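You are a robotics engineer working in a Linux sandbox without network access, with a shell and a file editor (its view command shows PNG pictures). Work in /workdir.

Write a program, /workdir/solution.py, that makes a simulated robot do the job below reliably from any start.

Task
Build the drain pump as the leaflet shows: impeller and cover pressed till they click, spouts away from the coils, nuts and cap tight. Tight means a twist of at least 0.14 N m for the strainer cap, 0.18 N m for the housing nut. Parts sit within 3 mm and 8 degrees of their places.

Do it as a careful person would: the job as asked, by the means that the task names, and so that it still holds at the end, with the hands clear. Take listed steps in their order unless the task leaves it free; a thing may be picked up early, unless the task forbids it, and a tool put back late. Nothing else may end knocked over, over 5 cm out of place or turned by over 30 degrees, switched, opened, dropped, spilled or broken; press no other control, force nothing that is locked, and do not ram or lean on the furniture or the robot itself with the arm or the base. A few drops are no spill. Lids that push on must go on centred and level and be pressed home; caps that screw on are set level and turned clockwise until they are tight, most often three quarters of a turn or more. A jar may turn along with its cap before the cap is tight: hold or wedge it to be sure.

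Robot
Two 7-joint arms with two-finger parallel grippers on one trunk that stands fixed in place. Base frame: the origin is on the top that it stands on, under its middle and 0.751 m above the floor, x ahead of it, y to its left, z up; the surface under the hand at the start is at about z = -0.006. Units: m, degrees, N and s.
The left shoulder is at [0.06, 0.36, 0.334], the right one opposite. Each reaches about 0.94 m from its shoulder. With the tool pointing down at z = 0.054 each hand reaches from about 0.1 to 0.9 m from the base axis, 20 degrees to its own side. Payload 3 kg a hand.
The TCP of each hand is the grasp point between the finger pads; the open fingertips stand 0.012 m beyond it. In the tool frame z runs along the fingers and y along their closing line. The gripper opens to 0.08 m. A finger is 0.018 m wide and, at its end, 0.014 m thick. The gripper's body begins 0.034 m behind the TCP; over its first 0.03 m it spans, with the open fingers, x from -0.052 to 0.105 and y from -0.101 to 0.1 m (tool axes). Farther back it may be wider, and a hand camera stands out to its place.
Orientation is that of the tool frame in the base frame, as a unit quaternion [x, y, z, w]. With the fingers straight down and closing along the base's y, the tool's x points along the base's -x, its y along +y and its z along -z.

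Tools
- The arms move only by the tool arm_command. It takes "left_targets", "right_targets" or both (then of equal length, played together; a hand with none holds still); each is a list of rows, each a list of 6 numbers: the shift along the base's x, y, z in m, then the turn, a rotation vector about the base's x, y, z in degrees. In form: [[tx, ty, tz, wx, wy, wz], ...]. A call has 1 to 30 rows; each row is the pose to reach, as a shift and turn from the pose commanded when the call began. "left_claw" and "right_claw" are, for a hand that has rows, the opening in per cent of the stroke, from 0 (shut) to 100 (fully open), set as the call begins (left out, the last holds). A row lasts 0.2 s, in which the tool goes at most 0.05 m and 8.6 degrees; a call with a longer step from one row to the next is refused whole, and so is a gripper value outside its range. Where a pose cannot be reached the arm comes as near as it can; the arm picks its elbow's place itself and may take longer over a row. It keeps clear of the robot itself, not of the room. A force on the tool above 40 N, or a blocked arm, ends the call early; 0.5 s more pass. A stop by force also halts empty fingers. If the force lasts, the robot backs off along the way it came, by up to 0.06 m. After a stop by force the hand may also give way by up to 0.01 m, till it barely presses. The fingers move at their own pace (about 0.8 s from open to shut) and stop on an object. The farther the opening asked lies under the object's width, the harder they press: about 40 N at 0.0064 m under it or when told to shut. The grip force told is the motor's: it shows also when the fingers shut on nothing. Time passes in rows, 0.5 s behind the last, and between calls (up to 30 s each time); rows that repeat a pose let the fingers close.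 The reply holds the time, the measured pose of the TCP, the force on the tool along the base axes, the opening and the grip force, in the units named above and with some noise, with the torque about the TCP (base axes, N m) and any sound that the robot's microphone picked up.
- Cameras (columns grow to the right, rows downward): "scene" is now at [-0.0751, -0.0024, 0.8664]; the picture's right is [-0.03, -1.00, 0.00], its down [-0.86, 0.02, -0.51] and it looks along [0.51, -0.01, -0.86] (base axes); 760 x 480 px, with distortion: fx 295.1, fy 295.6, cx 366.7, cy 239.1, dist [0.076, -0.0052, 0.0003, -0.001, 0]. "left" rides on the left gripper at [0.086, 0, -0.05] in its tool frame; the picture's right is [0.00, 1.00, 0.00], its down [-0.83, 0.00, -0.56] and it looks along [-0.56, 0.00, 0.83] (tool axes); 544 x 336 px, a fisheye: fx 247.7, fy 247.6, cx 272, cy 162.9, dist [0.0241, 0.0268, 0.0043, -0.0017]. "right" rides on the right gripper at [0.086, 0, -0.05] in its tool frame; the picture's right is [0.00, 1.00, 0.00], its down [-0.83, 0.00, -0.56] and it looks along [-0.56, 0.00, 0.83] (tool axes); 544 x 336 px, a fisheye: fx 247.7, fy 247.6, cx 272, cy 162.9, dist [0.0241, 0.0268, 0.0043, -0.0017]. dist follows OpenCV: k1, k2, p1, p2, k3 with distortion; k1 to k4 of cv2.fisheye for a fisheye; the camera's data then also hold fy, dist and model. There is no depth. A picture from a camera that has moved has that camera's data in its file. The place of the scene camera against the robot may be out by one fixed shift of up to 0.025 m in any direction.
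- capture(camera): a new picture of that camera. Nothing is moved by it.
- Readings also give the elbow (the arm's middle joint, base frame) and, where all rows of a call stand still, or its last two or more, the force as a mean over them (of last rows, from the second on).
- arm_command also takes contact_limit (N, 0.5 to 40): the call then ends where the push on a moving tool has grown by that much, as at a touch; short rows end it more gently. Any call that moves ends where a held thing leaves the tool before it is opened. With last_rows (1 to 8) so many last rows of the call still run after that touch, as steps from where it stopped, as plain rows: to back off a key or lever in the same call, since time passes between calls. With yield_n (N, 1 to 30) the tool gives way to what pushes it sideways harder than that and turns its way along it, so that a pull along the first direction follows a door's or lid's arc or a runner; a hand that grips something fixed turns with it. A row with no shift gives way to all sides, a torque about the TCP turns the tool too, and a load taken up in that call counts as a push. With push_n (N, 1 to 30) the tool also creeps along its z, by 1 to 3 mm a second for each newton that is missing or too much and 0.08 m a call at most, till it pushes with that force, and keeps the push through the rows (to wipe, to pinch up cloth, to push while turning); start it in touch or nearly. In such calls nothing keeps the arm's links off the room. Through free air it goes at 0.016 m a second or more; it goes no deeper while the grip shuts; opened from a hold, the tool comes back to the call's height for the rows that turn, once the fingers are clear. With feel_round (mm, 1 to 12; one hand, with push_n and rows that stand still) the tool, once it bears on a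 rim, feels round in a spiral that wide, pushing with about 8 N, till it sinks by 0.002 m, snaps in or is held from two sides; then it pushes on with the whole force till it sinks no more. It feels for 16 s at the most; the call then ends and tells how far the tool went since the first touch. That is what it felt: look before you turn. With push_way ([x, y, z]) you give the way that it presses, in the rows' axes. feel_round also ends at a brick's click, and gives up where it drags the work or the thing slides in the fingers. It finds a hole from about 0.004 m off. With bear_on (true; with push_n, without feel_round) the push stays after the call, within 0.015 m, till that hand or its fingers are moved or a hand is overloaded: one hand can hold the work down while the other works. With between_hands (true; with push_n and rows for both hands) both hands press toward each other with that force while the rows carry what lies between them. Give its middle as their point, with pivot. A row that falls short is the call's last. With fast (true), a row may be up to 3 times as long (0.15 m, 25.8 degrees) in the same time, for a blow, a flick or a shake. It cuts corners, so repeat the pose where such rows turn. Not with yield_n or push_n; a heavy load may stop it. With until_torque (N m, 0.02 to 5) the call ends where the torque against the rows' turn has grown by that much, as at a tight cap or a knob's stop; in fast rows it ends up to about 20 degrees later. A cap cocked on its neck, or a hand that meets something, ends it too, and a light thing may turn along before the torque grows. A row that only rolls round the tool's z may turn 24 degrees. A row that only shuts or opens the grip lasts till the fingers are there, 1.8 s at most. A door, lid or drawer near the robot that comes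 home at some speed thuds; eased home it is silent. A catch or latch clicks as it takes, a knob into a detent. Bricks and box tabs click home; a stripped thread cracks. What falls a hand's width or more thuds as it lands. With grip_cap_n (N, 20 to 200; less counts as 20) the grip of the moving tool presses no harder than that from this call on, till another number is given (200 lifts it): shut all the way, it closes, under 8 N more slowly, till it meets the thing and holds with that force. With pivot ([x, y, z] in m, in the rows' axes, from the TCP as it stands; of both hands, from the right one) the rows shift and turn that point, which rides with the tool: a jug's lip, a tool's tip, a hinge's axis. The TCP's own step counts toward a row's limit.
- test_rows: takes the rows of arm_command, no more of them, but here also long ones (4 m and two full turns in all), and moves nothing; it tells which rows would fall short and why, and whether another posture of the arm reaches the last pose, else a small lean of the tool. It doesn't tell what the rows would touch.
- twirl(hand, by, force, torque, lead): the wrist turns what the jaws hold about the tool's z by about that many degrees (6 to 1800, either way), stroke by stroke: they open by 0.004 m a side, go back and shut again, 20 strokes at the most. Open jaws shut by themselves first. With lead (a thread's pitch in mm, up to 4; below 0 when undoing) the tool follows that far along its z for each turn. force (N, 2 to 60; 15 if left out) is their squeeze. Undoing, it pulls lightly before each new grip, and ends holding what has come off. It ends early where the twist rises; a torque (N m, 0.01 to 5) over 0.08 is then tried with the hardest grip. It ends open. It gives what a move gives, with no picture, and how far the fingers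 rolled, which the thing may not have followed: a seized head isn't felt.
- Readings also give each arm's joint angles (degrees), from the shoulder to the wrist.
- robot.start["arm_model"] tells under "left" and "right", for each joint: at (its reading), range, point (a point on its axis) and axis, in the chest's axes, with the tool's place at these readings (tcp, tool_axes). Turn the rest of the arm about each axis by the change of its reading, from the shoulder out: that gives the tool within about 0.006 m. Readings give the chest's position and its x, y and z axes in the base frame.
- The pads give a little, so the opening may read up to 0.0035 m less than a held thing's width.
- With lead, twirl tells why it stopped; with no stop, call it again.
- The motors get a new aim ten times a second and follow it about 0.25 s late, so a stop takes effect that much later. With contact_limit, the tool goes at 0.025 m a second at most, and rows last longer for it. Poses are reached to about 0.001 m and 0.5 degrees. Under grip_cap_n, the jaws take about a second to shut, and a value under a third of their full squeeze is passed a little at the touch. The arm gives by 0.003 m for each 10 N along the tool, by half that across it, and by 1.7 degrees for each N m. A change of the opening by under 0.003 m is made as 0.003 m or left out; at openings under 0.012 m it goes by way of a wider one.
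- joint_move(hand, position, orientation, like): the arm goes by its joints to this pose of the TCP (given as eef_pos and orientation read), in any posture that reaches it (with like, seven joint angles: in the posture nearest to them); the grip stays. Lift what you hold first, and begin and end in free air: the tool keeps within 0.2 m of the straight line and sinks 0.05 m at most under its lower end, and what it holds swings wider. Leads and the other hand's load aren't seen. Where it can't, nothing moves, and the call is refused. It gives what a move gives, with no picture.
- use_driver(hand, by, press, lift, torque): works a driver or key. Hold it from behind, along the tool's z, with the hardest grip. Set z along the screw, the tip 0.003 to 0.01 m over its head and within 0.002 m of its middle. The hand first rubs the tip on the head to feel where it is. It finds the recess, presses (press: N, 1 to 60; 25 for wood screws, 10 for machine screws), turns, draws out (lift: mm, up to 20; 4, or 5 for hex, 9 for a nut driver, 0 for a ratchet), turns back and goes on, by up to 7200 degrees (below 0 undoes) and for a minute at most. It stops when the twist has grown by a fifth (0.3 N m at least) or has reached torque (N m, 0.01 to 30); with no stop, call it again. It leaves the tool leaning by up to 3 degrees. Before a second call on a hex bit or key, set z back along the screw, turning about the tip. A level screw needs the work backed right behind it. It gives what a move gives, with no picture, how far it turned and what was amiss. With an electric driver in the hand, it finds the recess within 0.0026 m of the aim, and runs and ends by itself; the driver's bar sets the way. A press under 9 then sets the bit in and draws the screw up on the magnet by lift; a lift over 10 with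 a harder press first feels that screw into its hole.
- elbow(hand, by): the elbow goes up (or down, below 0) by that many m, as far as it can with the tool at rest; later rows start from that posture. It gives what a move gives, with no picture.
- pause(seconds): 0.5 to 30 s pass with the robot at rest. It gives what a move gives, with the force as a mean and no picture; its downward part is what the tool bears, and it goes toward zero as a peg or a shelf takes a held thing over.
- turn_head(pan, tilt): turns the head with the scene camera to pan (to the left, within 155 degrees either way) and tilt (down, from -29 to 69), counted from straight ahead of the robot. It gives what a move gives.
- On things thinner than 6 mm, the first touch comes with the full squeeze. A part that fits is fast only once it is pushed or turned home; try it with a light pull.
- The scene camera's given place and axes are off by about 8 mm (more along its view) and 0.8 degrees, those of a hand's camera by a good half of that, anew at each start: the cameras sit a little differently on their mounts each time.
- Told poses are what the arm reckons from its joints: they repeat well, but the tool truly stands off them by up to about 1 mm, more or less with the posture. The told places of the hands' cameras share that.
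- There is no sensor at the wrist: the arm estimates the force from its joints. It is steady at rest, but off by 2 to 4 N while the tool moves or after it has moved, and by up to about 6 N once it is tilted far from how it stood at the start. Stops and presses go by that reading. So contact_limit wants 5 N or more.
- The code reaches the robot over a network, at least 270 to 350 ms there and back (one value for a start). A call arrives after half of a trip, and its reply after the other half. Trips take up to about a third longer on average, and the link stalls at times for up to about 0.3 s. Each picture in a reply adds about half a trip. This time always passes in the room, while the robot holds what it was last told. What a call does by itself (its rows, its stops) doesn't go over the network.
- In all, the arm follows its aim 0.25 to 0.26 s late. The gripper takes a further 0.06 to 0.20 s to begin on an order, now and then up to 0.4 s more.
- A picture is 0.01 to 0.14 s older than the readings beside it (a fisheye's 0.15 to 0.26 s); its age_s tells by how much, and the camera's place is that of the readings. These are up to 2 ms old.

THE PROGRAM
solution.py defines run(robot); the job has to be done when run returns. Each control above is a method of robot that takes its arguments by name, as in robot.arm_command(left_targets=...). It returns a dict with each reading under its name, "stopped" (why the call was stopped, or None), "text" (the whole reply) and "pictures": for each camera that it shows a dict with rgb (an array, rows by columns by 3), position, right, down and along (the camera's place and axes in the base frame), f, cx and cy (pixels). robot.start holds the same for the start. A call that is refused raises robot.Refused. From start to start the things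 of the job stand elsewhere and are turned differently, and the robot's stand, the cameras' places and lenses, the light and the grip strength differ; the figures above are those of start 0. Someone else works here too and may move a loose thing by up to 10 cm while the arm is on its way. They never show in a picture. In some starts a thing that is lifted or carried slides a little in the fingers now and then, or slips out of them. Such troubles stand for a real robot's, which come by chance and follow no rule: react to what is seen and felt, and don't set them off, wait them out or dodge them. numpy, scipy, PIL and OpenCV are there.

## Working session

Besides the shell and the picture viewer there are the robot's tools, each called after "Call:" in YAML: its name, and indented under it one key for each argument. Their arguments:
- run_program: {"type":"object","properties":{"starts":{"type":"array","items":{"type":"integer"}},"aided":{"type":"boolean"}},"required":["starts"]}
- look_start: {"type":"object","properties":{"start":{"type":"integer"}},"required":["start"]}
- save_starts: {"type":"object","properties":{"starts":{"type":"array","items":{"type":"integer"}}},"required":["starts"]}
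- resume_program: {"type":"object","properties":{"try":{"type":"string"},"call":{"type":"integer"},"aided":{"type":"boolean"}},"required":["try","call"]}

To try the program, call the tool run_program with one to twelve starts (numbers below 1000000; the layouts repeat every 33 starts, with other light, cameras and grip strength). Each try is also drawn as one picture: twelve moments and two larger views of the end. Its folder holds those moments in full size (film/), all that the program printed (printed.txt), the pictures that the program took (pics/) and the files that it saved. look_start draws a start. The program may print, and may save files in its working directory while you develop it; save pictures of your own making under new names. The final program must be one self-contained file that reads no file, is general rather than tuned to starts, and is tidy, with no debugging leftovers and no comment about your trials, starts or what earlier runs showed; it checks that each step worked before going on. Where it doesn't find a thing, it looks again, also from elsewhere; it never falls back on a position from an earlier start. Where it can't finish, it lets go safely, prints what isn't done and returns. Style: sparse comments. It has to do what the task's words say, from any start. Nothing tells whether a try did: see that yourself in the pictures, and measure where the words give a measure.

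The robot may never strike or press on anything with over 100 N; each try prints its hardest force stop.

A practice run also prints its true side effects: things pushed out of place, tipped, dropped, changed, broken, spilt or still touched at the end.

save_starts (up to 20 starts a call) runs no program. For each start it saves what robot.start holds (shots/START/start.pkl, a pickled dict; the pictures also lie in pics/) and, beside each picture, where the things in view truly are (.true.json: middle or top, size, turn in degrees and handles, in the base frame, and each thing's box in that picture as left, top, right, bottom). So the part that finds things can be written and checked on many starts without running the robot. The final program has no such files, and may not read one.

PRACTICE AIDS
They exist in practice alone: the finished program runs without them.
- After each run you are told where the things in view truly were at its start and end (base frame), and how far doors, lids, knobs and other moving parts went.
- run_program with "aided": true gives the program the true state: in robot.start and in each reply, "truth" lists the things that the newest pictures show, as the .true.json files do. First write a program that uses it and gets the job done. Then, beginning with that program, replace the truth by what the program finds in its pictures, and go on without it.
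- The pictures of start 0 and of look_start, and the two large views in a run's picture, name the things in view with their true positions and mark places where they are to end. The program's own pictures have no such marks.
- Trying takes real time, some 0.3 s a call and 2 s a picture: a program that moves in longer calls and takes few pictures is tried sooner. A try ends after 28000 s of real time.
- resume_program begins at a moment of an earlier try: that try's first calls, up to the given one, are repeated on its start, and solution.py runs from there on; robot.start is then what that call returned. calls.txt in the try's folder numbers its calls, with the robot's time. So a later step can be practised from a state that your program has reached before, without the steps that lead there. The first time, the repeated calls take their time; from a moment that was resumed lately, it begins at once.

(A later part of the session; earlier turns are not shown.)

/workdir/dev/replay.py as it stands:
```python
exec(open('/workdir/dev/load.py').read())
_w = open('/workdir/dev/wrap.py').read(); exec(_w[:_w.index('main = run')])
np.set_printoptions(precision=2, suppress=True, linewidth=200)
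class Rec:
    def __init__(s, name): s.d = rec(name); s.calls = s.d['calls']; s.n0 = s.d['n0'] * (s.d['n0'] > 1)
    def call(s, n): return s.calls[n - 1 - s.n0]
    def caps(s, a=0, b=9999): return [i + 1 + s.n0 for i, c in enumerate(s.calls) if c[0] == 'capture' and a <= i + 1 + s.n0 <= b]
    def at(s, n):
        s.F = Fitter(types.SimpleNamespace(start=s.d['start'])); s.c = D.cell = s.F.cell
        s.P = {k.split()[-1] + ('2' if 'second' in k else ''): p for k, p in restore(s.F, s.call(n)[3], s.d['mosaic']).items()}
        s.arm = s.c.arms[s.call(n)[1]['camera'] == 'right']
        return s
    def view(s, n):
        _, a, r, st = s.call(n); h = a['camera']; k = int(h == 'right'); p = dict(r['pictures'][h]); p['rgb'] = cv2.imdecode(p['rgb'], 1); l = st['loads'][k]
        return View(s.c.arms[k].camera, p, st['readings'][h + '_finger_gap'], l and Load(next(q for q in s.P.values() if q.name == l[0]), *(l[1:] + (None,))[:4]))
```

```bash
cd /workdir && cat src/g_arm.py
```

```text
# ---------------------------------------------------------------- moving an arm

class Trouble(Exception):
    """A step did not go as planned and may be tried anew."""


def capsule(link, start, end, radius):
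    count = int(norm(np.subtract(end, start)) / 35) + 2
    return [(link, *p * MM, radius * MM) for p in np.linspace(start, end, count)]


BALLS = np.array(
    capsule(1, (0, 0, -65), (0, 0, 65), 62) + capsule(2, (0, 0, -240), (0, 0, -70), 62)
    + capsule(3, (0, 0, -55), (0, 0, 55), 58) + capsule(4, (0, 0, -320), (0, 0, -210), 58)
    + capsule(4, (0, 60, -180), (0, 85, 0), 42) + capsule(5, (0, 0, -60), (0, 0, 10), 52)
    + capsule(5, (30, 0, 0), (50, 0, 0), 50) + capsule(6, (0, 0, -42), (0, 0, 80), 45))
BALL_LINKS = BALLS[:, 0].astype(int)
HAND_SKIN = HAND.skin(16 * MM)
HAND_HULL = HAND_SKIN[np.unique((HAND_SKIN @ (np.mgrid[-2:3, -2:3, -2:3].reshape(3, -1))).argmax(0))]
FAR = 0.04
NO_WAY = np.inf, None
TRAVEL_ROOM = 18 * MM
SIDE_ON = 0.42
FULL_OPENING = 0.08
RAISED = np.array([0, -15, 0, 130, 0, 60, 0.0])
PARKED = np.array([-125, -22, 33, 142, 11, 69, 0.0])
SURVEY = [(0.27, 90, 25), (0.27, 50, 25), (0.28, 10, 25), (0.52, 20, 5), (0.52, -15, 5), (0.52, -45, 5),
          (0.28, -25, 25), (0.28, -62, 25)]
JOINT_SWEEP = np.array([0.5, 0.5, 0.5, 0.4, 0.25, 0.25, 0.14])


def joint_line(a, b):
    return np.linspace(a, b, int(np.abs(b - a) @ JOINT_SWEEP) + 3)


@functools.lru_cache(maxsize=None)
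def finger_skin(gap_mm):
    return fingers(gap_mm).skin(9 * MM)


def shape_gap(shape, pose, points, radii, hull):
    """For each set of balls, given with the corners of a box round it, its least distance to a shape, or FAR."""
    least, centre = np.full(len(points), FAR), apply(pose, shape.middle)
    near = np.flatnonzero(norm(np.clip(centre, *hull) - centre) < shape.reach + radii.max() + FAR)
    if not len(near):
        return least
    local = apply(inverse(pose), points[near])
    rows, columns = np.nonzero(norm(np.clip(local, shape.low, shape.high) - local) < radii + FAR)
    if len(rows):
        np.minimum.at(least, near[rows], shape.distance(local[rows, columns]) - radii[columns])
    return least


class Arm:
    """One arm: its readings, its room among the known things, and its moves."""

    def __init__(self, cell, side):
        self.cell, self.side = cell, side
        start = cell.robot.start
        self.chain = Chain(start, side)
        picture = start["pictures"][side]
        self.camera = Camera(picture, inverse(self.pose) @ camera_pose(picture))
        self.aim, self.load, self.random = self.pose, None, np.random.default_rng(0)

    def reading(self, name):
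        return np.array(self.cell.readings[f"{self.side}_{name}"], float)

    @property
    def pose(self):
        pose = shift(*self.reading("eef_pos"))
        pose[:3, :3] = Rotation.from_quat(self.reading("orientation")).as_matrix()
        return pose

    @property
    def posture(self):
        return self.reading("joint angles")

    @property
    def gap(self):
        return float(self.reading("finger_gap"))

    @property
    def other(self):
        return next(arm for arm in self.cell.arms if arm is not self)

    @property
    def parked(self):
        return np.abs(self.posture - PARKED).max() < 8

    def balls(self, frames):
        links, centres = frames[:, BALL_LINKS], BALLS[:, 1:4] * (1, self.chain.signs[0], 1)
        return np.einsum("nbij,bj->nbi", links[..., :3, :3], centres) + links[..., :3, 3]

    def hand_room(self, poses, gap, load=None, ignore=()):
        """Room round the hand, and a load in it, at each tool pose."""
        poses = np.reshape(poses, (-1, 4, 4))
        points = np.r_[HAND_SKIN, finger_skin(round(gap / MM))]
        if load:
            points = np.r_[points, apply(load.pose, load.part.shape.points)]
        radii = np.where(np.arange(len(points)) < len(HAND_SKIN), 3 * MM, 0)
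        return self.cell.room(points @ poses[:, :3, :3].transpose(0, 2, 1) + poses[:, None, :3, 3], radii, ignore)

    def link_room(self, postures, other=PARKED):
        """Room between the arm and the things, the other arm and itself, beyond what each needs."""
        frames = self.chain.frames(postures)
        balls, radii = self.balls(frames), BALLS[:, 4]
        hand = HAND_HULL @ frames[:, 7, :3, :3].transpose(0, 2, 1) + frames[:, 7, None, :3, 3]
        whole, whole_radii = np.concatenate([balls, hand], axis=1), np.r_[radii, np.zeros(hand.shape[1])]
        outer = np.r_[BALL_LINKS >= 4, np.ones(hand.shape[1], bool)]
        wrist, upper = np.r_[BALL_LINKS >= 5, np.ones(hand.shape[1], bool)], BALL_LINKS <= 2
        hull, other = (whole.min(1), whole.max(1)), self.other.chain.frames(other)
        others = np.r_[self.other.balls(other)[0], apply(other[0, 7], [[0, 0, -0.06]])]
        rooms = [self.cell.room(balls, radii + 0.012, self.cell.body),
                 shape_gap(MAST, np.eye(4), whole, whole_radii + 0.02, hull),
                 (cdist(whole.reshape(-1, 3), others).reshape(len(whole), -1, len(others))
                  - whole_radii[:, None] - np.r_[radii, 0.12]).min((1, 2)) - 0.03,
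                 (norm(whole[:, wrist, None] - balls[:, None, upper])
                  - whole_radii[wrist, None] - radii[upper]).min((1, 2)) - 0.015]
        for foot in (shift(*arm.chain.shoulder[:2]) for arm in self.cell.arms):
            rooms.append(shape_gap(ARM_FOOT_GUARD, foot, whole[:, outer], whole_radii[outer] + 0.015, hull))
        return np.min(rooms, axis=0) - self.cell.caution

    def strain(self, postures):
        """How awkward postures are: near a joint's end, twisted, or with the wrist or elbow stretched out."""
        q = np.atleast_2d(postures)
        return ((4 / self.chain.slack(q)).sum(1) + (q[:, 2] / 60) ** 2 + 0.6 * (q[:, 4] / 90) ** 2
                + 9 * (q[:, 3] > 158) * (np.abs(q[:, 4]) > 45)
                + (np.maximum(20 - q[:, 5], 0) / 12) ** 2 + (np.maximum(55 - q[:, 3], 0) / 15) ** 2)

    def reach(self, pose):
        """The least strained free posture for a tool pose, or None."""
        postures = self.chain.postures(pose)
        strains = self.strain(postures)
        order = [i for i in np.argsort(strains) if strains[i] < 8 + 4 * self.cell.setbacks]
        for batch in (order[:1], order[1:40:4]):
            if batch:
                free = np.flatnonzero(self.link_room(postures[batch]) > 0)
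                if len(free):
                    return postures[batch[free[0]]]
        return None

    def access(self, pose, away, gap, ignore=()):
        """The cost of a straight move to a tool pose from some way off, and the posture to begin it in."""
        if apply(pose, HAND_HULL)[:, 2].min() < self.cell.table + 3 * MM:
            return NO_WAY
        path = [shift(*step) @ pose for step in np.linspace(0, away, 4)]
        room, reserve = self.hand_room(path, gap, ignore=ignore).min(), 0 if self.load else 1.5 * MM
        posture = self.reach(pose) if room > reserve - 0.7 * MM else None
        track = [] if posture is None else self.chain.follow(posture, path)
        if len(track) < len(path) or self.link_room(track).min() < reserve:
            return NO_WAY
        cost = self.strain(track).max() + max(1.5 - room / (4 * MM), 0) + abs(posture[6]) / 400
        return cost + self.cell.setbacks * self.random.random(), track[-1]

    def span(self, posture, poses):
        """How many of a row of tool poses the arm can pass through freely."""
        track = self.chain.follow(posture, poses)
        free = (self.link_room(track) > 0) & (self.chain.slack(track)[:, 6] > 8) if len(track) else []
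        return int(np.argmin(np.r_[free, False]))

    def advance(self, a, b, need):
        """How far, as a share, the joints can move evenly from one posture toward another."""
        line = joint_line(a, b)
        for first in range(1, len(line), 12):
            part = line[first:first + 12]
            blocked = self.hand_room(self.chain.frames(part)[:, 7], self.gap, self.load) < need[0]
            blocked |= self.link_room(part, self.other.posture) < need[1]
            if blocked.any():
                return max(first + blocked.argmax() - 3, 0) / (len(line) - 1)
        return 1

    def route(self, goal):
        """Postures between which the joints can move evenly without touching anything."""
        ends = np.array([self.posture, goal])
        room = self.hand_room(self.chain.frames(ends)[:, 7], self.gap, self.load).min()
        need = (min(TRAVEL_ROOM, 0.7 * room - MM, room - MM),
                min(self.link_room(ends, self.other.posture).min(), 0) - 3 * MM)
        if self.advance(*ends, need) == 1:
            return [goal]
        for height in (0.11, 0.16, 0.21, 0.27):
            path = [ends[0], *(self.lifted(posture, height) for posture in ends), goal]
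            if all(self.advance(path[k], path[k + 1], need) == 1 for k in (1, 0, 2)):
                return self.straightened(path, need)
        return self.straightened(self.detour(ends, need), need)

    def lifted(self, posture, height):
        tool = self.chain.tool(posture)
        track = self.chain.follow(posture, [shift(z=z) @ tool for z in np.linspace(0, max(height - tool[2, 3], 0), 5)])
        return track[-1] if len(track) else posture

    def detour(self, ends, need):
        """A free path between two postures, by RRT-Connect."""
        trees = [ends[:1]], [ends[1:]]
        for k in range(200):
            share = np.clip(self.random.uniform(-0.3, 1.3), 0, 1)
            via = self.random.normal(RAISED, np.array([1, 1, 0.7, 1, 1, 1.5, 2]) * min(2 + k / 3, 20))
            via[[0, 6]] += (ends[0] + (ends[1] - ends[0]) * share)[[0, 6]]
            via, halves = np.clip(via, self.chain.low + 4, self.chain.high - 4), []
            for tree in trees[::1 - 2 * (k % 2)]:
                branch = min(tree, key=lambda path: np.abs(path[-1] - via) @ JOINT_SWEEP)
                gone = self.advance(branch[-1], via, need)
                if not gone:
                    break
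                via = branch[-1] + (via - branch[-1]) * gone
                tree.append(np.vstack([branch, via]))
                halves.append(gone)
            if halves[1:] == [1]:
                return np.vstack([trees[0][-1], trees[1][-1][-2::-1]])
        raise Trouble("no free way for the arm")

    def straightened(self, path, need):
        if len(path) == 1:
            return []
        skip = next(k for k in range(len(path) - 1, 0, -1) if k == 1 or self.advance(path[0], path[k], need) == 1)
        return [path[skip]] + self.straightened(path[skip:], need)

    def travel(self, goal):
        if goal is not PARKED and not self.other.parked:
            self.other.travel(PARKED)
        for posture in self.route(goal):
            legs = int(np.abs(posture - self.posture)[:4].max() / 75) + 1
            for leg in np.linspace(self.posture, posture, legs + 1)[1:]:
                self.swing_to(leg)

    def swing_to(self, posture):
        """Moves by the joints, or, close to the robot's own body, along the same tool path in rows."""
        line, pose = joint_line(self.posture, posture), self.chain.tool(posture)
        if np.abs(posture - line[0]).max() < 0.3:
            return
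        try:
            if self.link_room(line, self.other.posture).min() < 20 * MM:
                raise Trouble("too close for a joint move")
            reply = self.cell.call("joint_move", hand=self.side, position=pose[:3, 3].tolist(), like=posture.tolist(),
                                   orientation=Rotation.from_matrix(pose[:3, :3]).as_quat().tolist())
            self.aim = self.pose if reply["stopped"] else pose
        except Trouble:
            reply = self.trace(self.chain.frames(np.linspace(line[0], posture, 4 * len(line)))[:, 7])
        if reply["stopped"] or norm(difference(self.pose, pose)[:3]) > 5 * MM:
            raise Trouble(f"the arm did not arrive: {reply['stopped']}")

    def trace(self, path):
        poses = [path[0]]
        for pose in path[1:-1]:
            step = difference(poses[-1], pose)
            if norm(step[:3]) > 0.03 or norm(step[3:]) > 5.5:
                poses.append(pose)
        poses.append(path[-1])
        for first in range(0, len(poses), 20):
            steps = [difference(self.aim, pose).tolist() for pose in poses[first:first + 20]]
            if "fall short" in self.cell.call("test_rows", **{f"{self.side}_targets": steps})["text"]:
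                self.balk()
            reply = self.rows(steps)
            if reply["stopped"]:
                break
        return reply

    def rows(self, steps, gap=None, **options):
        if gap is not None:
            options[f"{self.side}_claw"] = float(np.clip(100 * gap / FULL_OPENING, 0, 100))
        options[f"{self.side}_targets"] = np.round(steps, 6).tolist()
        reply = self.cell.call("arm_command", **options)
        self.aim = stepped(self.aim, np.array(steps[-1]))
        short = "out of reach" in reply["text"] and norm(difference(self.aim, self.pose) / POSE_UNITS) > 2
        if short or reply["stopped"] or "push_n" in options:
            self.aim = self.pose
        if short:
            self.balk()
        return reply

    def balk(self):
        self.cell.caution = min(self.cell.caution + 4 * MM, 16 * MM)
        raise Trouble("the arm cannot go that way")

    def glide(self, goal, stride=0.02, rest=0, **options):
        """Moves the tool straight to a pose, a stride to a row."""
        step = difference(self.aim, goal)
        count = int(np.clip(np.ceil(max(norm(step[:3]) / stride, norm(step[3:]) / 7)), 1, 30 - rest))
        return self.rows([step * min(1, (k + 1) / count) for k in range(count + rest)], **options)

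    def grip(self, gap, **options):
        return self.rows(np.zeros((1, 6)), gap, **options)

    def holds(self):
        return self.gap > self.load.width - 5 * MM

    def back_off(self):
        """Rises till the hand and its load are clear of the things round them."""
        for _ in range(5):
            if self.hand_room(self.pose, self.gap, self.load)[0] < TRAVEL_ROOM:
                self.glide(shift(z=0.015) @ self.pose, 0.005, contact_limit=10)

    def facing(self, target, distance, yaw, lean):
        """The tool pose from which the camera has a point well clear of the fingers."""
        pose = hand_pose(yaw, lean)
        return placed(pose, target - apply(pose @ self.camera.mount, distance * unit((0, -0.15, 1))))

    def go(self, pose):
        posture = self.reach(pose)
        if posture is None:
            raise Trouble("the place is out of reach")
        self.travel(posture)

    def survey(self, offset):
        """Pictures of this arm's side of the table."""
        views = []
        for radius, bearing, lean in SURVEY:
            yaw = (bearing + offset) * np.sign(self.chain.shoulder[1])
            target = self.chain.shoulder * (1, 1, 0) + radius * turn(Z, yaw)[:3, 0]
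            with contextlib.suppress(Trouble):
                self.go(self.facing(target, 0.38 / np.cos(np.radians(25 - lean)), yaw, lean))
                views.append(self.look())
        return views

    def stations(self, target, distance, side):
        """Free postures from which the camera sees a point."""
        bearing = heading(target - self.chain.shoulder)
        poses = np.array([self.facing(target, distance, bearing + yaw, lean)
                          for yaw in range(0, 360, 24) for lean in (-12, 5, 25, 45, 60)])
        rooms, eyes = self.hand_room(poses, self.gap, self.load), (poses @ self.camera.mount)[:, :3, 3]
        postures = [self.reach(pose) for pose, room, eye in zip(poses, rooms, eyes) if room > 0.02
                    and (side is None or unit(eye - target) @ side > SIDE_ON) and self.cell.in_view(target, eye)]
        return np.array([q for q in postures if q is not None and self.strain(q)[0] < 4]).reshape(-1, 7)

    def look_round(self, target, distance, count, turning=0.0, side=None):
        """Pictures of a point from directions well apart; with turning, also with the hand turned well apart."""
        postures, views = self.stations(target, distance, side), []
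        if not len(postures):
            return views
        tools = self.chain.frames(postures)[:, 7]
        marks = np.c_[unit((tools @ self.camera.mount)[:, :3, 3] - target),
                      turning * tools[:, :3, 2], turning / 2 * tools[:, :3, 0]]
        apart = np.full(len(postures), 0.65 + turning)
        for _ in range(min(count, len(postures))):
            effort = 0.08 * self.strain(postures) + np.abs(postures - self.posture) @ JOINT_SWEEP / 300
            best = np.argmax(apart - effort)
            with contextlib.suppress(Trouble):
                self.travel(postures[best])
                views.append(self.look())
            apart = np.minimum(apart, norm(marks - marks[best]))
            apart[best] = -np.inf
        return views

    def look(self):
        picture = self.cell.call("capture", camera=self.side)["pictures"][self.side]
        return View(self.camera, picture, self.gap, self.load)
```

```bash
cd /workdir && cat src/j_plan.py && cat src/i_scout.py
```

```text
# ---------------------------------------------------------------- planning

APPROACH, HOVER = 0.045, 0.032
OPEN_BY, RELEASE_BY = 14 * MM, 9 * MM
EASY, AWKWARD = 7.5, 14
CHANGE_ARMS = 1.2


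@dataclasses.dataclass
class Goal:
    """A pose at which a part is let go, and the height from which it is lowered."""

    pose: np.ndarray
    rise: float = APPROACH
    leeway: float = 0

    def eased(self, shape, grasp):
        """The goal, tipped within its leeway so that a hand with this grasp leans less."""
        down = (self.pose @ grasp)[:3, 2]
        tip = turn(unit(np.cross(down, -Z)), np.clip(angle(down, -Z) - 26, 0, self.leeway))
        pose = placed(tip @ self.pose, self.pose[:3, 3])
        sunk = (shape.points @ self.pose[2, :3]).min() - (shape.points @ pose[2, :3]).min()
        return Goal(shift(z=sunk) @ pose, self.rise)


@dataclasses.dataclass
class Pick:
    cost: float
    arm: Arm = None
    grasp: np.ndarray = None
    width: float = 0.0
    opening: float = 0.0
    posture: np.ndarray = None


@dataclasses.dataclass
class Load:
    part: Part
    pose: np.ndarray
    width: float
    seen: np.ndarray
    origin: np.ndarray


def cheapest(options):
    return min(options, key=lambda option: option[0], default=(np.inf, None, None))


class Planner:
    """Chooses arms and grasps for one part, with all other things where they are now."""

    def __init__(self, scout, part):
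        self.scout, self.cell, self.part, self.known = scout, scout.cell, part, {}

    def access(self, arm, pose, away, gap, ignore):
        key = arm.side, gap, len(ignore), (np.r_[pose.ravel(), away].round(4) + 0).tobytes()
            self.known[key] = arm.access(pose, away, gap, ignore)

    def seats(self):
        part, taken = self.part, [other.place for other in self.cell.fitted if other.shape is self.part.shape]
        return [Goal(self.cell.pump.pose @ seat, (part.entry - part.release) * MM + HOVER)
                for place in part.places if place not in taken for seat in part.seats(place, part.release)]

    def standing(self, spot):
        return [Goal(shift(*spot) @ turn(Z, yaw), leeway=self.part.rights)
                for yaw in range(0, 360, 30 if self.part.keyed else 15)]

    def resting(self, spot, attitudes):
        poses = [turn(Z, yaw) @ attitude for yaw in range(0, 360, 45) for attitude in attitudes]
        return [Goal(shift(*(spot - footing(self.part.shape, pose))) @ pose) for pose in poses]

    def lying(self, spot):
        return self.resting(spot, [turn(Y, 90) @ turn(Z, spin) for spin in ((90, 270) if self.part.keyed else (0,))])

    def delivery(self, arm, grasp, width, goals, start):
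        """The cost, first posture and goal of the best way to lower the part with a grasp, from a posture."""
        options = []
        for goal in goals:
            goal = goal.eased(self.part.shape, grasp) if goal.leeway else goal
            tool = goal.pose @ grasp
            if tool[2, 2] < -0.25:
                cost, posture = self.access(arm, tool, goal.rise * Z, width + RELEASE_BY, [self.part])
                if posture is not None:
                    options.append((cost + np.abs(posture - start)[1:] @ JOINT_SWEEP[1:] / 200, posture, goal))
        return cheapest(options)

    def transfer(self, pose, goals, limit=np.inf, any_way=False, rough=False):
        """The best pick of the part at a pose by which one arm can take it to one of the goals."""
        grasps, play = (self.part.pinches(pose), RELEASE_BY) if rough else (self.part.grasps(pose), OPEN_BY)
        pick, ignore = Pick(limit), [] if pose is self.part.pose else [self.part]
        arms = [arm for arm in self.scout.by_readiness()
                if any(norm((goal.pose[:3, 3] - arm.chain.shoulder)[:2]) < 0.9 for goal in goals)]
        for (cost, grasp, width), arm in itertools.product(grasps, arms):
            if cost + 1.7 > pick.cost or pick.arm and any_way:
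                break
            tool = pose @ grasp
            for way in (Z, unit(Z - tool[:3, 2])):
                reaching, posture = self.access(arm, tool, APPROACH * way, width + play, ignore)
                if posture is not None or tool[2, 2] < -0.9:
                    break
            cost += reaching + 0.4 * arm.parked
            if cost + 0.7 < pick.cost:
                cost += self.delivery(arm, grasp, width, goals, posture)[0]
                if cost < pick.cost:
                    pick = Pick(cost, arm, grasp, width, width + play, posture)
        return pick

    def clearings(self, count):
        """Even, free spots on the table, those with most room and in easy reach of both arms first."""
        cell, mosaic, shape = self.cell, self.scout.mosaic, self.part.shape
        points = mosaic.points[::6, ::6][(mosaic.seen & (mosaic.mean(mosaic.top, 0.09) > 0.99))[::6, ::6]]
        points = points[norm(points - cell.pump.pose[:3, 3]) < 0.45]
        radius = max(norm(shape.points[:, :2]).max(), shape.high[2] / 2)
        upright = np.concatenate(outlines(cell.things([self.part]), flat=False))
        room = cdist(points[:, :2], upright[upright[:, 2] < 0.2, :2]).min(1) - radius
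        stretch = np.max([np.abs(norm((points - arm.chain.shoulder)[:, :2]) - 0.48) for arm in cell.arms], axis=0)
        merit = np.minimum(room, 0.07) - 0.4 * np.maximum(stretch, 0.1)
        disc, spots = Shape(Drum(radius / MM, 0, 1)), []
        for k in np.argsort(-merit):
            if len(spots) < count and room[k] > 0.015 and all(norm(spot - points[k]) > 0.06 for spot in spots):
                level = self.scout.level_under(disc, shift(*points[k]), 5 * MM)
                spots += [] if level is None else [np.r_[points[k, :2], level]]
        return spots

    def next_move(self):
        """A pick and its goals: none if one grasp takes it to the pump, else poses from which it is taken better."""
        part, seats = self.part, self.seats()
        direct = self.transfer(part.pose, seats, AWKWARD + 6)
        if direct.cost < EASY:
            return direct, None
        spots = self.clearings(5)
        stages = [(self.standing(spot), seats, min(direct.cost - 2, EASY)) for spot in spots]
        if not direct.arm and tilt(part.pose) > 45:
            stages += [(self.lying(spot), self.standing(spot), AWKWARD) for spot in spots]
        for goals, onward, limit in stages:
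            if part.keyed or onward is not seats:
                goals = [goal for goal in goals if self.transfer(goal.pose, onward, limit, any_way=True).arm]
            elif not self.transfer(goals[0].pose, onward, limit, any_way=True).arm:
                continue
            pick = self.transfer(part.pose, goals, direct.cost)
            if pick.arm:
                return pick, goals
        if direct.arm:
            return direct, None
        for goals in (self.resting(spot, [part.pose]) for spot in spots):
            pick = self.transfer(part.pose, goals, rough=True)
            if pick.arm:
                return pick, goals
        raise Trouble("no arm can take it")

    def push(self, point, gap, along=None):
        """The arm, first posture and tool pose that bring the fingertips down on a point.

        With along, the fingers stand on both sides of the point on about that line.
        """
        found = np.inf, None, None, None
        yaws = range(0, 360, 15) if along is None else (90, 270, 70, 110, 250, 290)
        zero = heading(self.cell.pump.pose[:3, 0] if along is None else along)
        for lean, arm in itertools.product((0, 12, -12, 20, -20, 28, -28, 40), self.cell.arms):
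            cost = (lean / 20) ** 2 + CHANGE_ARMS * arm.parked
            for yaw in yaws if cost + 1 < found[0] else ():
                pose = shift(*point) @ hand_pose(zero + yaw, lean)
                pose = pose @ shift(np.sign(lean) * PAD_HALF * MM, 0, -PAD_TIP * MM)
                effort, posture = arm.access(shift(z=2 * MM) @ pose, APPROACH * Z, gap, [self.part])
                askew = 0 if along is None else abs(yaw % 180 - 90) / 40
                found = cheapest([found, (cost + effort + askew, arm, posture, pose)])
        if found[1] is None:
            raise Trouble("no arm can get at it")
        return found[1:]

    def stroke(self, point, gap):
        """The arm, first posture and angle of the best clockwise stroke about an upright axis through a point."""
        found = np.inf, None, None, None
        for lean in (0, 7, -10, 18):
            poses = [shift(*point) @ hand_pose(yaw, lean) for yaw in range(480, 0, -5)]
            free = self.cell.arms[0].hand_room(poses, gap, ignore=[self.part]) > 4 * MM
            counts = {k: min(np.r_[free[k:], False].argmin(), 25) for k in np.flatnonzero(free[:72])}
            for k, arm in itertools.product(sorted(counts, key=counts.get, reverse=True), self.scout.by_readiness()):
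                cost = abs(lean) / 5 + CHANGE_ARMS * arm.parked
                if counts[k] > 3 and cost + 1.5 + 50 / (counts[k] - 1) < found[0]:
                    effort, posture = arm.access(poses[k], 0.03 * Z, gap, [self.part])
                    steps = 0 if posture is None else arm.span(posture, poses[k:k + counts[k]]) - 1
                    if steps > 2:
                        found = cheapest([found, (cost + effort + 50 / steps, arm, posture, 5 * steps)])
        if found[1] is None:
            raise Trouble("no arm can turn it")
        return found[1:]


# ---------------------------------------------------------------- keeping track of things

COPPER = (-0.7, 0.8, 0.06)
SURE, LIKELY, SEEN = 0.6, 0.45, 0.36


class Scout:
    """Finds the things on the table and measures where they are."""

    def __init__(self, cell):
        self.cell, self.mosaic = cell, None

    def explore(self):
        cell = self.cell
        for arm in cell.arms:
            arm.glide(shift(z=max(0.35 - arm.pose[2, 3], 0)) @ arm.pose)
        for arm in sorted(cell.arms, key=lambda arm: arm.posture[0]):
            arm.travel(PARKED)
        for offset in (0, 15, -12):
            views = self.survey(offset)
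            self.find_leaflet(views)
            if self.find_pump(views) and all(self.calibrate(arm, views) for arm in self.by_readiness()):
                cell.table = cell.pump.pose[2, 3]
                self.take_stock(views)
                cell.headroom = 0
                return
        raise Trouble("the motor was not found")

    def by_readiness(self):
        return sorted(self.cell.arms, key=lambda arm: arm.parked)

    def survey(self, offset):
        return [view for arm in self.by_readiness() for view in arm.survey(offset)]

    def find_leaflet(self, views):
        mosaic = Mosaic(views, self.cell.table + 6 * MM)
        rise = np.clip(np.gradient(mosaic.tone[..., 0], axis=0), -0.05, 0.05) * (mosaic.points[..., 0] > 0.3)
        for pose in mosaic.oblongs(rise, np.array([0.004, 0.21]), 0.03, np.arange(-25, 26), 1):
            self.cell.leaflet = Thing(LEAFLET, pose)

    def find_pump(self, views):
        cell, pump = self.cell, self.cell.pump
        others, attitudes = cell.things([pump]), [turn(Z, a) for a in range(0, 360, 6)]
        for spot in Mosaic(views, cell.table + 0.04, others).spots(COPPER, 0.04, 6):
            merit, pose = identify(best_views(views, spot, 1), pump.shape, attitudes, np.r_[spot[:2], cell.table],
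                                   shifts(0.04), others)
            if merit > LIKELY:
                pump.pose = placed(turn(Z, heading(pose[:3, 0])), pose[:3, 3])
                return True
        return False

    def calibrate(self, arm, views):
        """Measures, on the motor, where a camera truly sits on its hand."""
        pump, camera = self.cell.pump, arm.camera
        middle, others = apply(pump.pose, MOTOR.middle), self.cell.things([pump])
        views = best_views([view for view in views if view.camera is camera], middle, 4)
        views += arm.look_round(middle, 0.21, 6, turning=1)
        for search in (20, 5):
            mount, pose = camera.mount, pump.pose

            def scenery(x):
                camera.mount, pump.pose = stepped(mount, x[:6] * POSE_UNITS), stepped(pose, x[6:] * POSE_UNITS)
                return [(view, MOTOR, pump.pose, others) for view in views]

            sights = adjust(scenery, (6, 6, 6, 0.5, 0.5, 0.5, 5, 5, 5, 0.01, 0.01, 3), search)[1]
        if support(sights) < LIKELY:
            camera.mount = camera.told
        return support(sights) >= LIKELY

    def take_stock(self, views):
        """Finds the boards and all loose parts anew."""
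        cell = self.cell
        cell.boards = []
        for part in cell.loose:
            part.pose = None
        self.mosaic = Mosaic(views, cell.table + BOARD_HEIGHT, cell.things())
        wood = np.clip(self.mosaic.tone[..., 1], 0, 0.3) * self.mosaic.top
        for pose in self.mosaic.oblongs(wood, HOUSING_BOARD.high[:2], 0.02, np.arange(-90, 90, 3), 3):
            pose[2, 3], near = cell.table, best_views(views, pose[:3, 3], 4)
            merit, pose, shape = best((*refine(near, shape, pose @ turn(Z, a), FLAT_ON_TABLE, cell.things()), shape)
                                      for shape, a in ((HOUSING_BOARD, 0), (ROTOR_BOARD, 0), (ROTOR_BOARD, 180)))
            if merit > LIKELY and len(cell.boards) < 2:
                cell.boards.append(Thing(shape, pose))
        for part in sorted(cell.loose, key=lambda part: -part.radius / 40 - 3 * abs(part.tone[1])):
            part.pose = next(self.candidates(part, views), None)

    def candidates(self, part, views):
        """Poses at which the views seem to show a part: the clear ones first."""
        cell, doubtful = self.cell, []
        others = cell.things([part])
        mosaic = Mosaic(views, cell.table + 4 * MM + min(part.shape.middle[2], 0.016), others)
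        for spot in mosaic.spots(part.tone, part.radius * MM, 12):
            moves = shifts(0.008 + part.shape.reach / 4)
            found = self.recognise(part, best_views(views, spot, 3), np.r_[spot[:2], cell.table], moves, SURE)
            if found[0] > SURE:
                yield found[1]
            elif found[0] > SEEN:
                doubtful.append(found)
        yield from (pose for _, pose in sorted(doubtful, key=lambda found: -found[0])[:3])

    def recognise(self, part, views, spot, moves, enough):
        found, others, body = (0, None), self.cell.things([part]), part.shape.solids[0].pose
        for attitudes in part.attitudes():
            if views and found[0] < enough:
                merit, pose = identify(views, part.shape, attitudes, spot, moves, others)
                if tilt(pose) > 45 and merit > SEEN:
                    end_for_end = pose @ body @ turn(X, 180) @ inverse(body)
                    merit, pose = best([(merit, pose), refine(views, part.shape, end_for_end, LOOSE, others)])
                found = best([found, (merit - 0.02 * (tilt(pose) > 45), pose)])
        return found

    def look_at(self, point, distance, count, side=None):
        """Views of a point, if need be from a given side, by the arm that is best placed for it."""
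        def awkwardness(arm):
            return abs(norm((point - arm.chain.shoulder)[:2]) - 0.4) + 0.3 * arm.parked

        views = []
        for arm in sorted(self.cell.arms, key=awkwardness):
            if len(views) < min(count, 2):
                views += arm.look_round(point, distance, count, side=side)
        return views

    def inspect(self, part, pose):
        """Looks closely at where a part should be; if it is there, measures its pose."""
        part.pose, middle = pose, apply(pose, part.shape.middle)
        foot = max(apply(pose, part.shape.points)[:, 2].min() - BOARD_HEIGHT, self.cell.table)
        views = self.look_at(middle, 0.15 + 0.6 * part.shape.reach, 3)
        merit, pose = self.recognise(part, views, np.r_[middle[:2], foot], shifts(0.012), 0.7)
        part.pose = None
        if merit > LIKELY:
            part.pose = pose
            part.pose = self.settled(part, self.hollow_down(pose, views) if part.shape is COVER else pose)
        return part.pose is not None

    def hollow_down(self, pose, views):
        """The cover's pose, rolled so that its foot is the one long face that is open."""
        about = shift(*COVER.middle)
        rolls = sorted((pose @ about @ turn(X, a) @ inverse(about) for a in range(0, 360, 90)), key=tilt)
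        inner = np.mgrid[-5:6:2, -2:3:2, :1].reshape(3, -1).T * MM
        frame = np.mgrid[-11:12:22, -4:5:2, :1].reshape(3, -1).T * MM
        for roll in rolls[:0:-1]:
            def frontal(view):
                return unit(roll[:3, 3] - view.pose[:3, 3]) @ roll[:3, 2]

            if max(map(frontal, views)) < SIDE_ON:
                views = views + self.look_at(roll[:3, 3], 0.17, 1, side=-roll[:3, 2])
            view = max(views, key=frontal)
            seen = refine([view], COVER, roll, (1, 1, 1, 0.01, 0.01, 0.01), search=3)[1]
            within, around = (sample(view.image, view.pixels(apply(seen, points))).mean() for points in (inner, frame))
            if frontal(view) > 0.3 and within < 0.8 * around:
                return roll
        return rolls[0]

    def settled(self, part, pose):
        """A measured pose, levelled if the part stands on even ground, and freed of a round part's spin."""
        middle, axis = apply(pose, part.shape.middle), pose[:3, 2]
        if not part.topples and axis[2] < 0:
            axis = -axis
        if angle(axis, Z) < (2 if self.level_under(part.shape, pose) is None else 7):
            axis = Z
        if part.period:
            pose = swing(pose[:3, 2], axis) @ pose
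        else:
            pose = turn(Z, heading(axis)) @ turn(Y, angle(axis, Z))
        return placed(pose, middle) @ shift(*-part.shape.middle)

    def level_under(self, shape, pose, margin=0.0):
        """The height of the ground under a shape, or None if an edge runs under it."""
        points = apply(pose, shape.points)
        for flat, place in self.cell.things():
            if is_flat(flat.corners[0]):
                local = apply(inverse(place), points)
                outside = np.maximum(local - flat.high, flat.low - local)[:, :2].max(1)
                if outside.min() < margin:
                    return apply(place, flat.corners[0])[:, 2].max() if outside.max() < -margin else None
        return self.cell.table

    def locate(self, part):
        """Measures a part where it was last seen, or else looks round there, or else all over the table."""
        last = part.pose
        if last is not None:
            if self.inspect(part, last):
                return
            views = self.look_at(np.r_[last[:2, 3], self.cell.table], 0.33, 3)
            if any(self.inspect(part, pose) for pose in self.candidates(part, views)):
                return
        for offset in (8, -8):
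            views = self.survey(offset)
            self.track_pump(best_views(views, self.cell.pump.pose[:3, 3], 3))
            self.take_stock(views)
            rivals = {other: other.pose for other in self.cell.loose if other.radius < 20 and other is not part}
            for other in rivals:
                other.pose = None
            poses = [part.pose] * (part.pose is not None) + list(self.candidates(part, views))
            for other, pose in rivals.items():
                other.pose = pose
            if any(self.inspect(part, pose) for pose in poses):
                return
        raise Trouble("it was not found")

    def follow_pump(self, views):
        pump = self.cell.pump
        merit, pose = refine(views, pump.shape, pump.pose, FLAT_ON_TABLE, self.cell.things([pump]), 8)
        if merit > SEEN:
            pump.pose = pose
        return merit > SEEN

    def track_pump(self, views):
        """Measures the pump in some views, and searches for it if it is not where it was."""
        cell, pump = self.cell, self.cell.pump
        for _ in range(3):
            if self.follow_pump(views):
                return
            if self.find_pump(self.look_at(pump.pose[:3, 3], 0.38, 3)) or self.find_pump(self.survey(0)):
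                pump.pose[2, 3] = cell.table
            views = self.look_at(apply(pump.pose, pump.shape.middle), 0.24, 2)
        raise Trouble("the pump was not found")
```

```bash
cd /workdir && python3 dev/sealstat.py 032 033 035 036 2>&1 | cut -c1-220 | tail -60
```

```text
032_100 l inhand [-0.13 22.75 13.6 ] assumed [-2.84 22.7  12.63] seen [-0.38 22.38 12.82] off [ 2.2 -0. ] end [ 1.8 -0.9] 31
032_103 r inhand [ 0.22 23.22 11.69] assumed [ 1.13 22.7  12.27] seen [ 1.3  22.96 10.4 ] off [0. 0.] end [0.9 1.8] 6
032_104 r inhand [-0.25 23.39 12.89] assumed [-0.89 22.7  12.43] seen [ 0.07 23.02 10.42] off [0. 0.] end [-0.5 -0.9] 5
032_108 l inhand [-5.4  23.12 12.41] assumed [-5.71 22.7  13.02] seen [-2.79 23.34 10.83] off [0. 0.] end [0. 0.] 2
032_112 r inhand [-0.62 23.24 12.73] assumed [-1.27 22.7  12.7 ] seen [-0.65 22.62 12.12] off [0. 0.] end [0.5 0.9] 3
032_117 r inhand [ 0.1  23.17 12.45] assumed [-0.34 22.7  11.58] seen [ 0.34 22.56 10.37] off [0. 0.] end [1.1 2.6] 6
032_118 l inhand [-4.03 23.46 12.95] assumed [-5.34 22.7  13.19] seen [-2.7  22.82 11.  ] off [0.4 0.9] end [0. 0.] 0
032_125 l inhand [-0.24 23.23 13.2 ] assumed [-2.85 22.7  12.74] seen [-1.27 22.89 11.48] off [2.2 0.4] end [-1.6 -1.6] 6
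032_126 r inhand [-0.21 22.91 13.21] assumed [-1.42 22.7  12.58] seen [ 0.52 22.83 11.58] off [1.  0.2] end [-0.2  1. ] 2
032_131 l inhand [-6.86 23.45 12.9 ] assumed [-7.37 22.7  12.21] seen [-5.92 22.96 10.71] off [0.9 0.5] end [0. 0.] 0
033_101 l inhand [-3.97 23.05 13.38] assumed [-4.01 22.7  12.86] seen [-2.24 22.86 11.27] off [0. 0.] end [-0.8 -0.6] 3
033_105 l inhand [-0.42 22.1  13.39] assumed [-2.55 22.7  12.81] seen [-0.24 23.07 12.51] off [ 2.8 -0.5] end [ 1.4 -0.3] 30
033_107 r inhand [ 0.94 22.43 10.86] assumed [-0.24 22.7  11.54] seen [ 1.73 23.3   8.23] off [1.2 1.6] end [ 0.8 -0.6] 5
033_109 l inhand [-4.81 23.7  12.61] assumed [-4.4  22.7  13.42] seen [-1.41 22.63 12.29] off [0.9 0.5] end [0.9 0.5] 5
033_110 l inhand [-3.6  22.72 14.07] assumed [-4.53 22.7  13.12] seen [-2.46 23.21 11.76] off [1.1 0.9] end [0.1 1. ] 5
033_111 r inhand [-0.91 23.17 11.37] assumed [-1.47 22.7  12.35] seen [-0.23 22.31 10.97] off [0. 0.] end [3.1 0.5] 5
033_113 l inhand [ 0.35 22.01 13.68] assumed [-3.03 22.7  13.29] seen [-0.39 22.37 11.79] off [ 3.2 -0.3] end [ 4.6 -2. ] 34
033_120 l inhand [-3.48 23.5  12.82] assumed [-4.49 22.7  13.22] seen [-1.99 23.17 11.3 ] off [2.  1.1] end [0. 0.] 1
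033_121 r inhand [ 0.54 23.5  12.38] assumed [-1.22 22.7  12.6 ] seen [-0.72 22.42 11.84] off [1.3 0.7] end [ 0.7 -1.3] 6
033_125 l inhand [-1.13 22.65 12.2 ] assumed [-2.81 22.7  12.72] seen [-1.28 22.7  11.48] off [0. 0.] end [-2.9  0.9] 6
033_130 r inhand [-0.1  22.86 12.22] assumed [-1.47 22.7  12.6 ] seen [ 0.41 22.91 10.5 ] off [1.4 0.3] end [-1.7  1.1] 6
033_137 r inhand [-0.14 22.34 12.71] assumed [-1.2  22.7  12.66] seen [ 0.75 23.26 11.58] off [ 1.  -0.3] end [0.3 1. ] 5
Traceback (most recent call last):
  File "/workdir/dev/sealstat.py", line 7, in <module>
    m = re.search(r'(\d+) +\d+s +sink ->', L); n = int(m[1]); r = R.call(n)[2]; h = 'left' if 'left_targets' in R.call(n)[1] else 'right'
                                                       ~^^^
TypeError: 'NoneType' object is not subscriptable
```

```bash
cd /workdir && cat src/d_models.py && cat runs/035_start113/log.txt | cut -c1-230 | grep -v "refine\|follow_pump\|recognise" | head -70
```

```text
def both_sides(make):
    return [make(s) for s in (-1, 1)]


STUD = 62.0
TERMINAL = -61.0
MOTOR = Shape(
    Box((-80, -75, 0), (80, 50, 6), 1.2),
    Drum(34, 54, 60, bore=17, bevel=1),
    Drum(20.1, 59, 63, bore=17, bevel=0.7),
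    Drum(18, 6, 59.5, bore=10.7),
    Box((-16, -72, 6), (16, -50, 44), 0.8),
    Box((-9, TERMINAL - 5, 44), (9, TERMINAL + 5, 54), 1.2),
    Box((-33, -62, 6), (33, -50, 34), seen=False),
    *both_sides(lambda s: Box((25 * s, -13, 54), (74 * s, 13, 60), 1.2)),
    *both_sides(lambda s: Drum(3, 60, 80, bevel=1, pose=shift(s * STUD * MM))),
    *both_sides(lambda s: Drum(6, 6, 54, pose=shift(s * STUD * MM))),
    *both_sides(lambda s: Box((7 * s, -55, 6), (41.5 * s, -25, 39.5), 3)),
    *both_sides(lambda s: Box((17 * s, -25, 6), (32 * s, 20, 35), 0.5)))
ROTOR = Shape(Drum(10, 0, 36, bevel=1), Drum(6, 36, 54, bevel=0.5), Drum(3, 54, 66, bevel=1))
BEARING = Shape(Drum(16, 0, 12, bore=6.8, bevel=1))
IMPELLER = Shape(Drum(20, 0, 2, bevel=0.5), Drum(7, 2, 18, bevel=0.7),
                 *[Box((-19.2, -1, 2), (19.2, 1, 13), pose=turn(Z, a)) for a in (0, 60, 120)])
SEAL = Shape(Drum(26, 0, 9, bore=21.3, bevel=1))
STRAINER = Shape(Drum(18.4, 0, 30, bore=15.8, bevel=1), Drum(17, 0, 2, seen=False), Drum(6, 2, 50, bevel=0.5))
CAP = Shape(Drum(28.3, 0, 29, bevel=1))
NUT = Shape(Drum(12.95, 5, 20.85, bore=3.5, bevel=1.55), Drum(5.6, 6, 21.65, bore=3.3),
            Drum(8.45, 0, 6, bore=3.3, bevel=0.35))
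COVER = Shape(Box((-13, -9, 0), (13, 9, 18), 0.3))
HOUSING = Shape(
    Drum(30, 0, 41, bevel=0.5),
    Drum(24, 41, 78, bore=19, bevel=0.5),
    Drum(10.8, 22, 57, bore=8, bevel=0.8, pose=shift(z=53 * MM) @ turn(X, -90)),
    Drum(9, 22, 63, bore=5.6, bevel=0.8, pose=shift(9.7 * MM, 0, 22 * MM) @ turn(Z, -12) @ turn(X, -90)),
    *both_sides(lambda s: Box((25 * s, -12, 0), (58 * s, 12, 6), 0.5)),
    *both_sides(lambda s: Box((66 * s, -12, 0), (74 * s, 12, 6), 0.5)),
    *[Box((56 * s, 4 * t, 0), (68 * s, 12 * t, 6), 0.5) for s in (-1, 1) for t in (-1, 1)],
    *both_sides(lambda s: Drum(8, 0, 6, bore=3.6, pose=shift(s * STUD * MM))))
BOARD_HEIGHT = 8 * MM
ROTOR_BOARD = Shape(Box((-120, -95, 0), (120, 95, 8), 0.8), Drum(15.6, 8, 20, bore=11, pose=shift(0.07, -0.05)))
HOUSING_BOARD = Shape(Box((-120, -100, 0), (120, 100, 8), 0.8))
LEAFLET = Shape(Box((-2, -222, -5), (2, 222, 308), pose=turn(Y, 29.8)), Box((135, -222, 0), (192, 222, 200)))
UNSEEN = Shape(Box((450, -700, 0), (900, 700, 280)))
MAST = Shape(Drum(55, -10, 90), Box((-100, -36, 80), (50, 36, 125)), Box((-50, -22, 0), (25, 22, 800)),
             Box((-160, -70, 760), (30, 70, 950)))
ARM_FOOT = Shape(Drum(75, -10, 50), Drum(62, 0, 300), Box((-155, -95, -10), (10, 95, 40)),
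                 Box((-140, -65, 0), (0, 65, 110)))
ARM_FOOT_GUARD = Shape(*ARM_FOOT.solids, Drum(92, -100, 175, bevel=35))
FOOT_PLATE = Shape(Box((-160, -97, -10), (97, 97, 0)))
HAND = Shape(Box((-19.5, -101, -66), (19.5, 101, -34), 4),
             Box((-25, -100, -105), (25, 100, -56), 8),
             Box((-52, -18, -88), (-19, 18, -49)),
             Box((-38, -52, -88), (-19, 52, -43)),
             Box((-14, -22, -14), (14, 22, 14), pose=shift(0.099, 0, -0.069) @ turn(Y, -34)),
             Box((20, -8, -100), (85, 8, -72)),
             Box((-25, -95, -150), (25, 95, -100), 15))
PAD_HALF, PAD_TIP = 8.8, 11.5


@functools.lru_cache(maxsize=None)
def fingers(gap_mm):
    g = gap_mm / 2
    return Shape(*both_sides(lambda s: Box((-PAD_HALF, s * g, -6), (PAD_HALF, s * (g + 14.5), PAD_TIP))),
                 *both_sides(lambda s: Box((-9, s * (g + 10), -16), (9, s * (g + 21), -6))),
                 *both_sides(lambda s: Box((-10, s * (g + 17), -36), (10, s * (g + 27), -15))))


 261    579s  install ======== seal
 265    585s    review -> 30.5 err [ 0.39 -0.57  0.85] tilt 32.9/34 yaw 86.0/50.0 TRUE on pump [ 4.49  0.14 75.5 ] home 60 tilt 34 yaw -33.0 [6]
 265    585s    nudge 
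 266    588s      . l 1 [0. 0. 0. 0. 0. 0.] {'left_claw': 87.5} at [-18.23   8.55 194.86] F [-0.2, 0.4, -1.0] Tz -0.05 gap 0.0702 0.1 
 268    595s      . l 12 [  0.  -0. -47.   0.   0.  -0.] {'contact_limit': 6} at [ 0.1  -0.1  76.86] F [1.7, 0.1, -0.7] Tz 0.03 gap 0.0702 0.0 
 269    598s      . l 7 [ -1.29 -12.93   0.    -0.    -0.     0.  ] {'contact_limit': 5} at [-8.03 -1.23 77.46] F [0.5, 2.3, -0.3] Tz -0.04 gap 0.0702 0.1 stopped in row 6 (left hand): the force on the tool changed by as much as w
 270    600s      . l 9 [ 0.75 17.77 -0.94 -0.01 -0.23  0.04] {'contact_limit': 5} at [ 9.26  1.56 75.56] F [-1.1, -2.5, 0.8] Tz -0.04 gap 0.0699 0.0 stopped in row 9 (left hand): the force on the tool changed by as much as was as
 271    602s      . l 5 [ 0.39 -9.38  0.96  0.13  0.34  0.04] {'contact_limit': 5} at [ 1.61  0.69 76.16] F [0.7, 2.6, -0.3] Tz -0.05 gap 0.0702 0.0 stopped in row 5 (left hand): the force on the tool changed by as much as was ask
 272    604s      . l 5 [ 0.49 -1.68 47.36 -0.01 -0.23  0.04] {} at [  0.35  -0.48 124.16] F [0.4, -0.2, -3.8] Tz -0.06 gap 0.0702 0.0 
 276    611s    review -> 30.9 err [ 0.18 -0.33  1.36] tilt 32.7/33 yaw 79.9/50.0 TRUE on pump [ 3.5   0.02 75.5 ] home 60 tilt 33 yaw -33.0 [8]
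 276    611s    recover 
 280    619s    review -> 30.7 err [ 0.02 -0.32  1.23] tilt 32.8/33 yaw 79.9/50.0 TRUE on pump [ 3.5   0.02 75.5 ] home 60 tilt 33 yaw -33.0 [8]
 280    619s    nudge 
 281    622s      . l 1 [0. 0. 0. 0. 0. 0.] {'left_claw': 87.5} at [  7.51 -19.04 180.25] F [0.6, 0.5, -2.7] Tz -0.03 gap 0.0702 0.1 
 283    627s      . l 12 [  0.  -0. -47.   0.   0.   0.] {'contact_limit': 6} at [ 0.15 -0.53 77.26] F [0.6, -0.7, -1.3] Tz 0.06 gap 0.0702 0.0 
 284    629s      . l 7 [  3.05 -12.61   0.     0.    -0.     0.  ] {'contact_limit': 5} at [-7.97 -3.2  77.36] F [1.5, 2.3, -1.0] Tz 0.03 gap 0.0702 0.1 stopped in row 6 (left hand): the force on the tool changed by as much as wa
 285    632s      . l 10 [-4.42 17.75 -0.39  0.03 -0.23  0.05] {'contact_limit': 5} at [ 9.54  4.03 76.96] F [1.5, 1.1, -1.0] Tz 0.07 gap 0.0702 0.1 
 286    634s      . l 5 [ 2.28 -9.43  0.    0.   -0.    0.  ] {'contact_limit': 5} at [ 0.06  0.17 76.56] F [0.3, 2.0, -1.4] Tz 0.02 gap 0.0702 0.0 
 287    636s      . l 5 [-0.  0. 47. -0. -0. -0.] {} at [  0.91   0.57 124.16] F [0.6, 0.3, -1.7] Tz -0.12 gap 0.0702 0.0 
 291    641s    review -> 30.6 err [-0.34 -0.24  1.19] tilt 32.6/33 yaw 99.5/50.0 TRUE on pump [ 2.51 -0.1  75.5 ] home 60 tilt 33 yaw -33.0 [7]
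 291    641s    recover 
 295    648s    review -> 30.4 err [-0.02 -0.18  1.35] tilt 31.7/33 yaw 79.9/50.0 TRUE on pump [ 2.51 -0.1  75.5 ] home 60 tilt 33 yaw -33.0 [7]
 295    648s    nudge 
 296    651s      . l 1 [0. 0. 0. 0. 0. 0.] {'left_claw': 87.5} at [ -1.07  19.14 179.96] F [-0.6, 1.4, -3.0] Tz -0.02 gap 0.0702 0.1 
 298    659s      . l 12 [  0.  -0. -47.   0.   0.  -0.] {'contact_limit': 6} at [ 0.04 -0.16 77.96] F [0.0, 0.5, -0.7] Tz -0.07 gap 0.0702 0.1 
 299    662s      . l 7 [ -1.26 -12.8    0.    -0.    -0.    -0.  ] {'contact_limit': 5} at [-10.38  -0.66  78.86] F [0.5, 3.1, -0.1] Tz 0.05 gap 0.0697 0.0 stopped in row 7 (left hand): the force on the tool changed by as much as
 300    664s      . l 11 [ 1.58 20.03 -1.39  0.35  0.1   0.12] {'contact_limit': 5} at [ 3.31  1.05 76.86] F [-0.1, 2.2, -0.6] Tz 0.0 gap 0.0702 0.0 stopped in row 9 (left hand): the force on the tool changed by as much as was ask
 301    666s      . l 2 [ 0.63 -3.42  0.61 -0.33  0.25  0.12] {'contact_limit': 5} at [-0.53 -0.44 77.36] F [0.5, 2.3, -1.5] Tz 0.05 gap 0.0702 0.1 
 302    668s      . l 5 [-0.  0. 47. -0. -0.  0.] {} at [  0.1   -0.67 124.76] F [-0.2, 0.8, -2.4] Tz -0.07 gap 0.0702 0.0 
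 306    674s    review -> 1.7 err [-0.6  -0.16 -0.03] tilt 0.2/6 yaw 82.5/47.0 TRUE on pump [-1.71  1.4  62.5 ] home 60 tilt 6 yaw -36.0 [6]
 306    674s  install -> DONE seal TRUE on pump [-1.71  1.4  62.5 ] home 60 tilt 6 yaw -36.0 [77]
 306    674s  END 78
```

```bash
cd /workdir && for f in runs/03[23]_start*/log.txt; do echo -n "$(echo $f | cut -d/ -f2): "; awk '/======== seal/{p=1} /DONE seal/{p=0} p && /review ->/' $f | sed -E 's/.*review -> ([-0-9.None]+).*TRUE on pump \[ *([-0-9.]+) +([-0-9.]+) +([-0-9.]+) *\] home 60 tilt ([0-9]+).*/\1=(\4,\5)/' | head -6 | tr '\n' ' '; echo; done
```

```text
032_start100: 17.4=(76.5,31) None=(76.5,31) 4.7=(62.5,6) 2.7=(62.5,3) 
032_start103: 2.0=(63.5,6) 
032_start104: 3.0=(61.5,5) 
032_start107: 
032_start108: 1.6=(60.5,2) 
032_start112: 3.3=(60.5,3) 2.5=(60.5,3) 
032_start117: 7.0=(62.5,6) 3.2=(60.5,2) 
032_start118: 0.8=(60.5,0) 
032_start120: 
032_start125: 5.3=(62.5,6) 2.5=(61.5,1) 
032_start126: 0.2=(61.5,2) 
032_start131: -0.4=(60.5,0) 
033_start101: 2.2=(60.5,3) 2.8=(61.5,3) 
033_start105: 16.5=(75.5,30) None=(75.5,30) 
033_start107: 6.1=(61.5,5) 3.8=(60.5,3) 2.2=(60.5,3) 3.2=(60.5,3) 
033_start109: 3.3=(61.5,5) 1.2=(59.5,0) 
033_start110: 5.0=(61.5,5) 3.1=(60.5,3) 
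033_start111: 4.4=(62.5,5) 1.9=(60.5,2) 
033_start113: None=(75.5,34) 
033_start120: 0.2=(60.5,1) 
033_start121: 1.9=(62.5,6) 0.4=(61.5,1) 
033_start125: 3.9=(63.5,6) 2.6=(61.5,3) 
033_start130: 4.4=(62.5,6) 2.6=(61.5,2) 
033_start137: 5.1=(62.5,5) 2.4=(61.5,4) 
```

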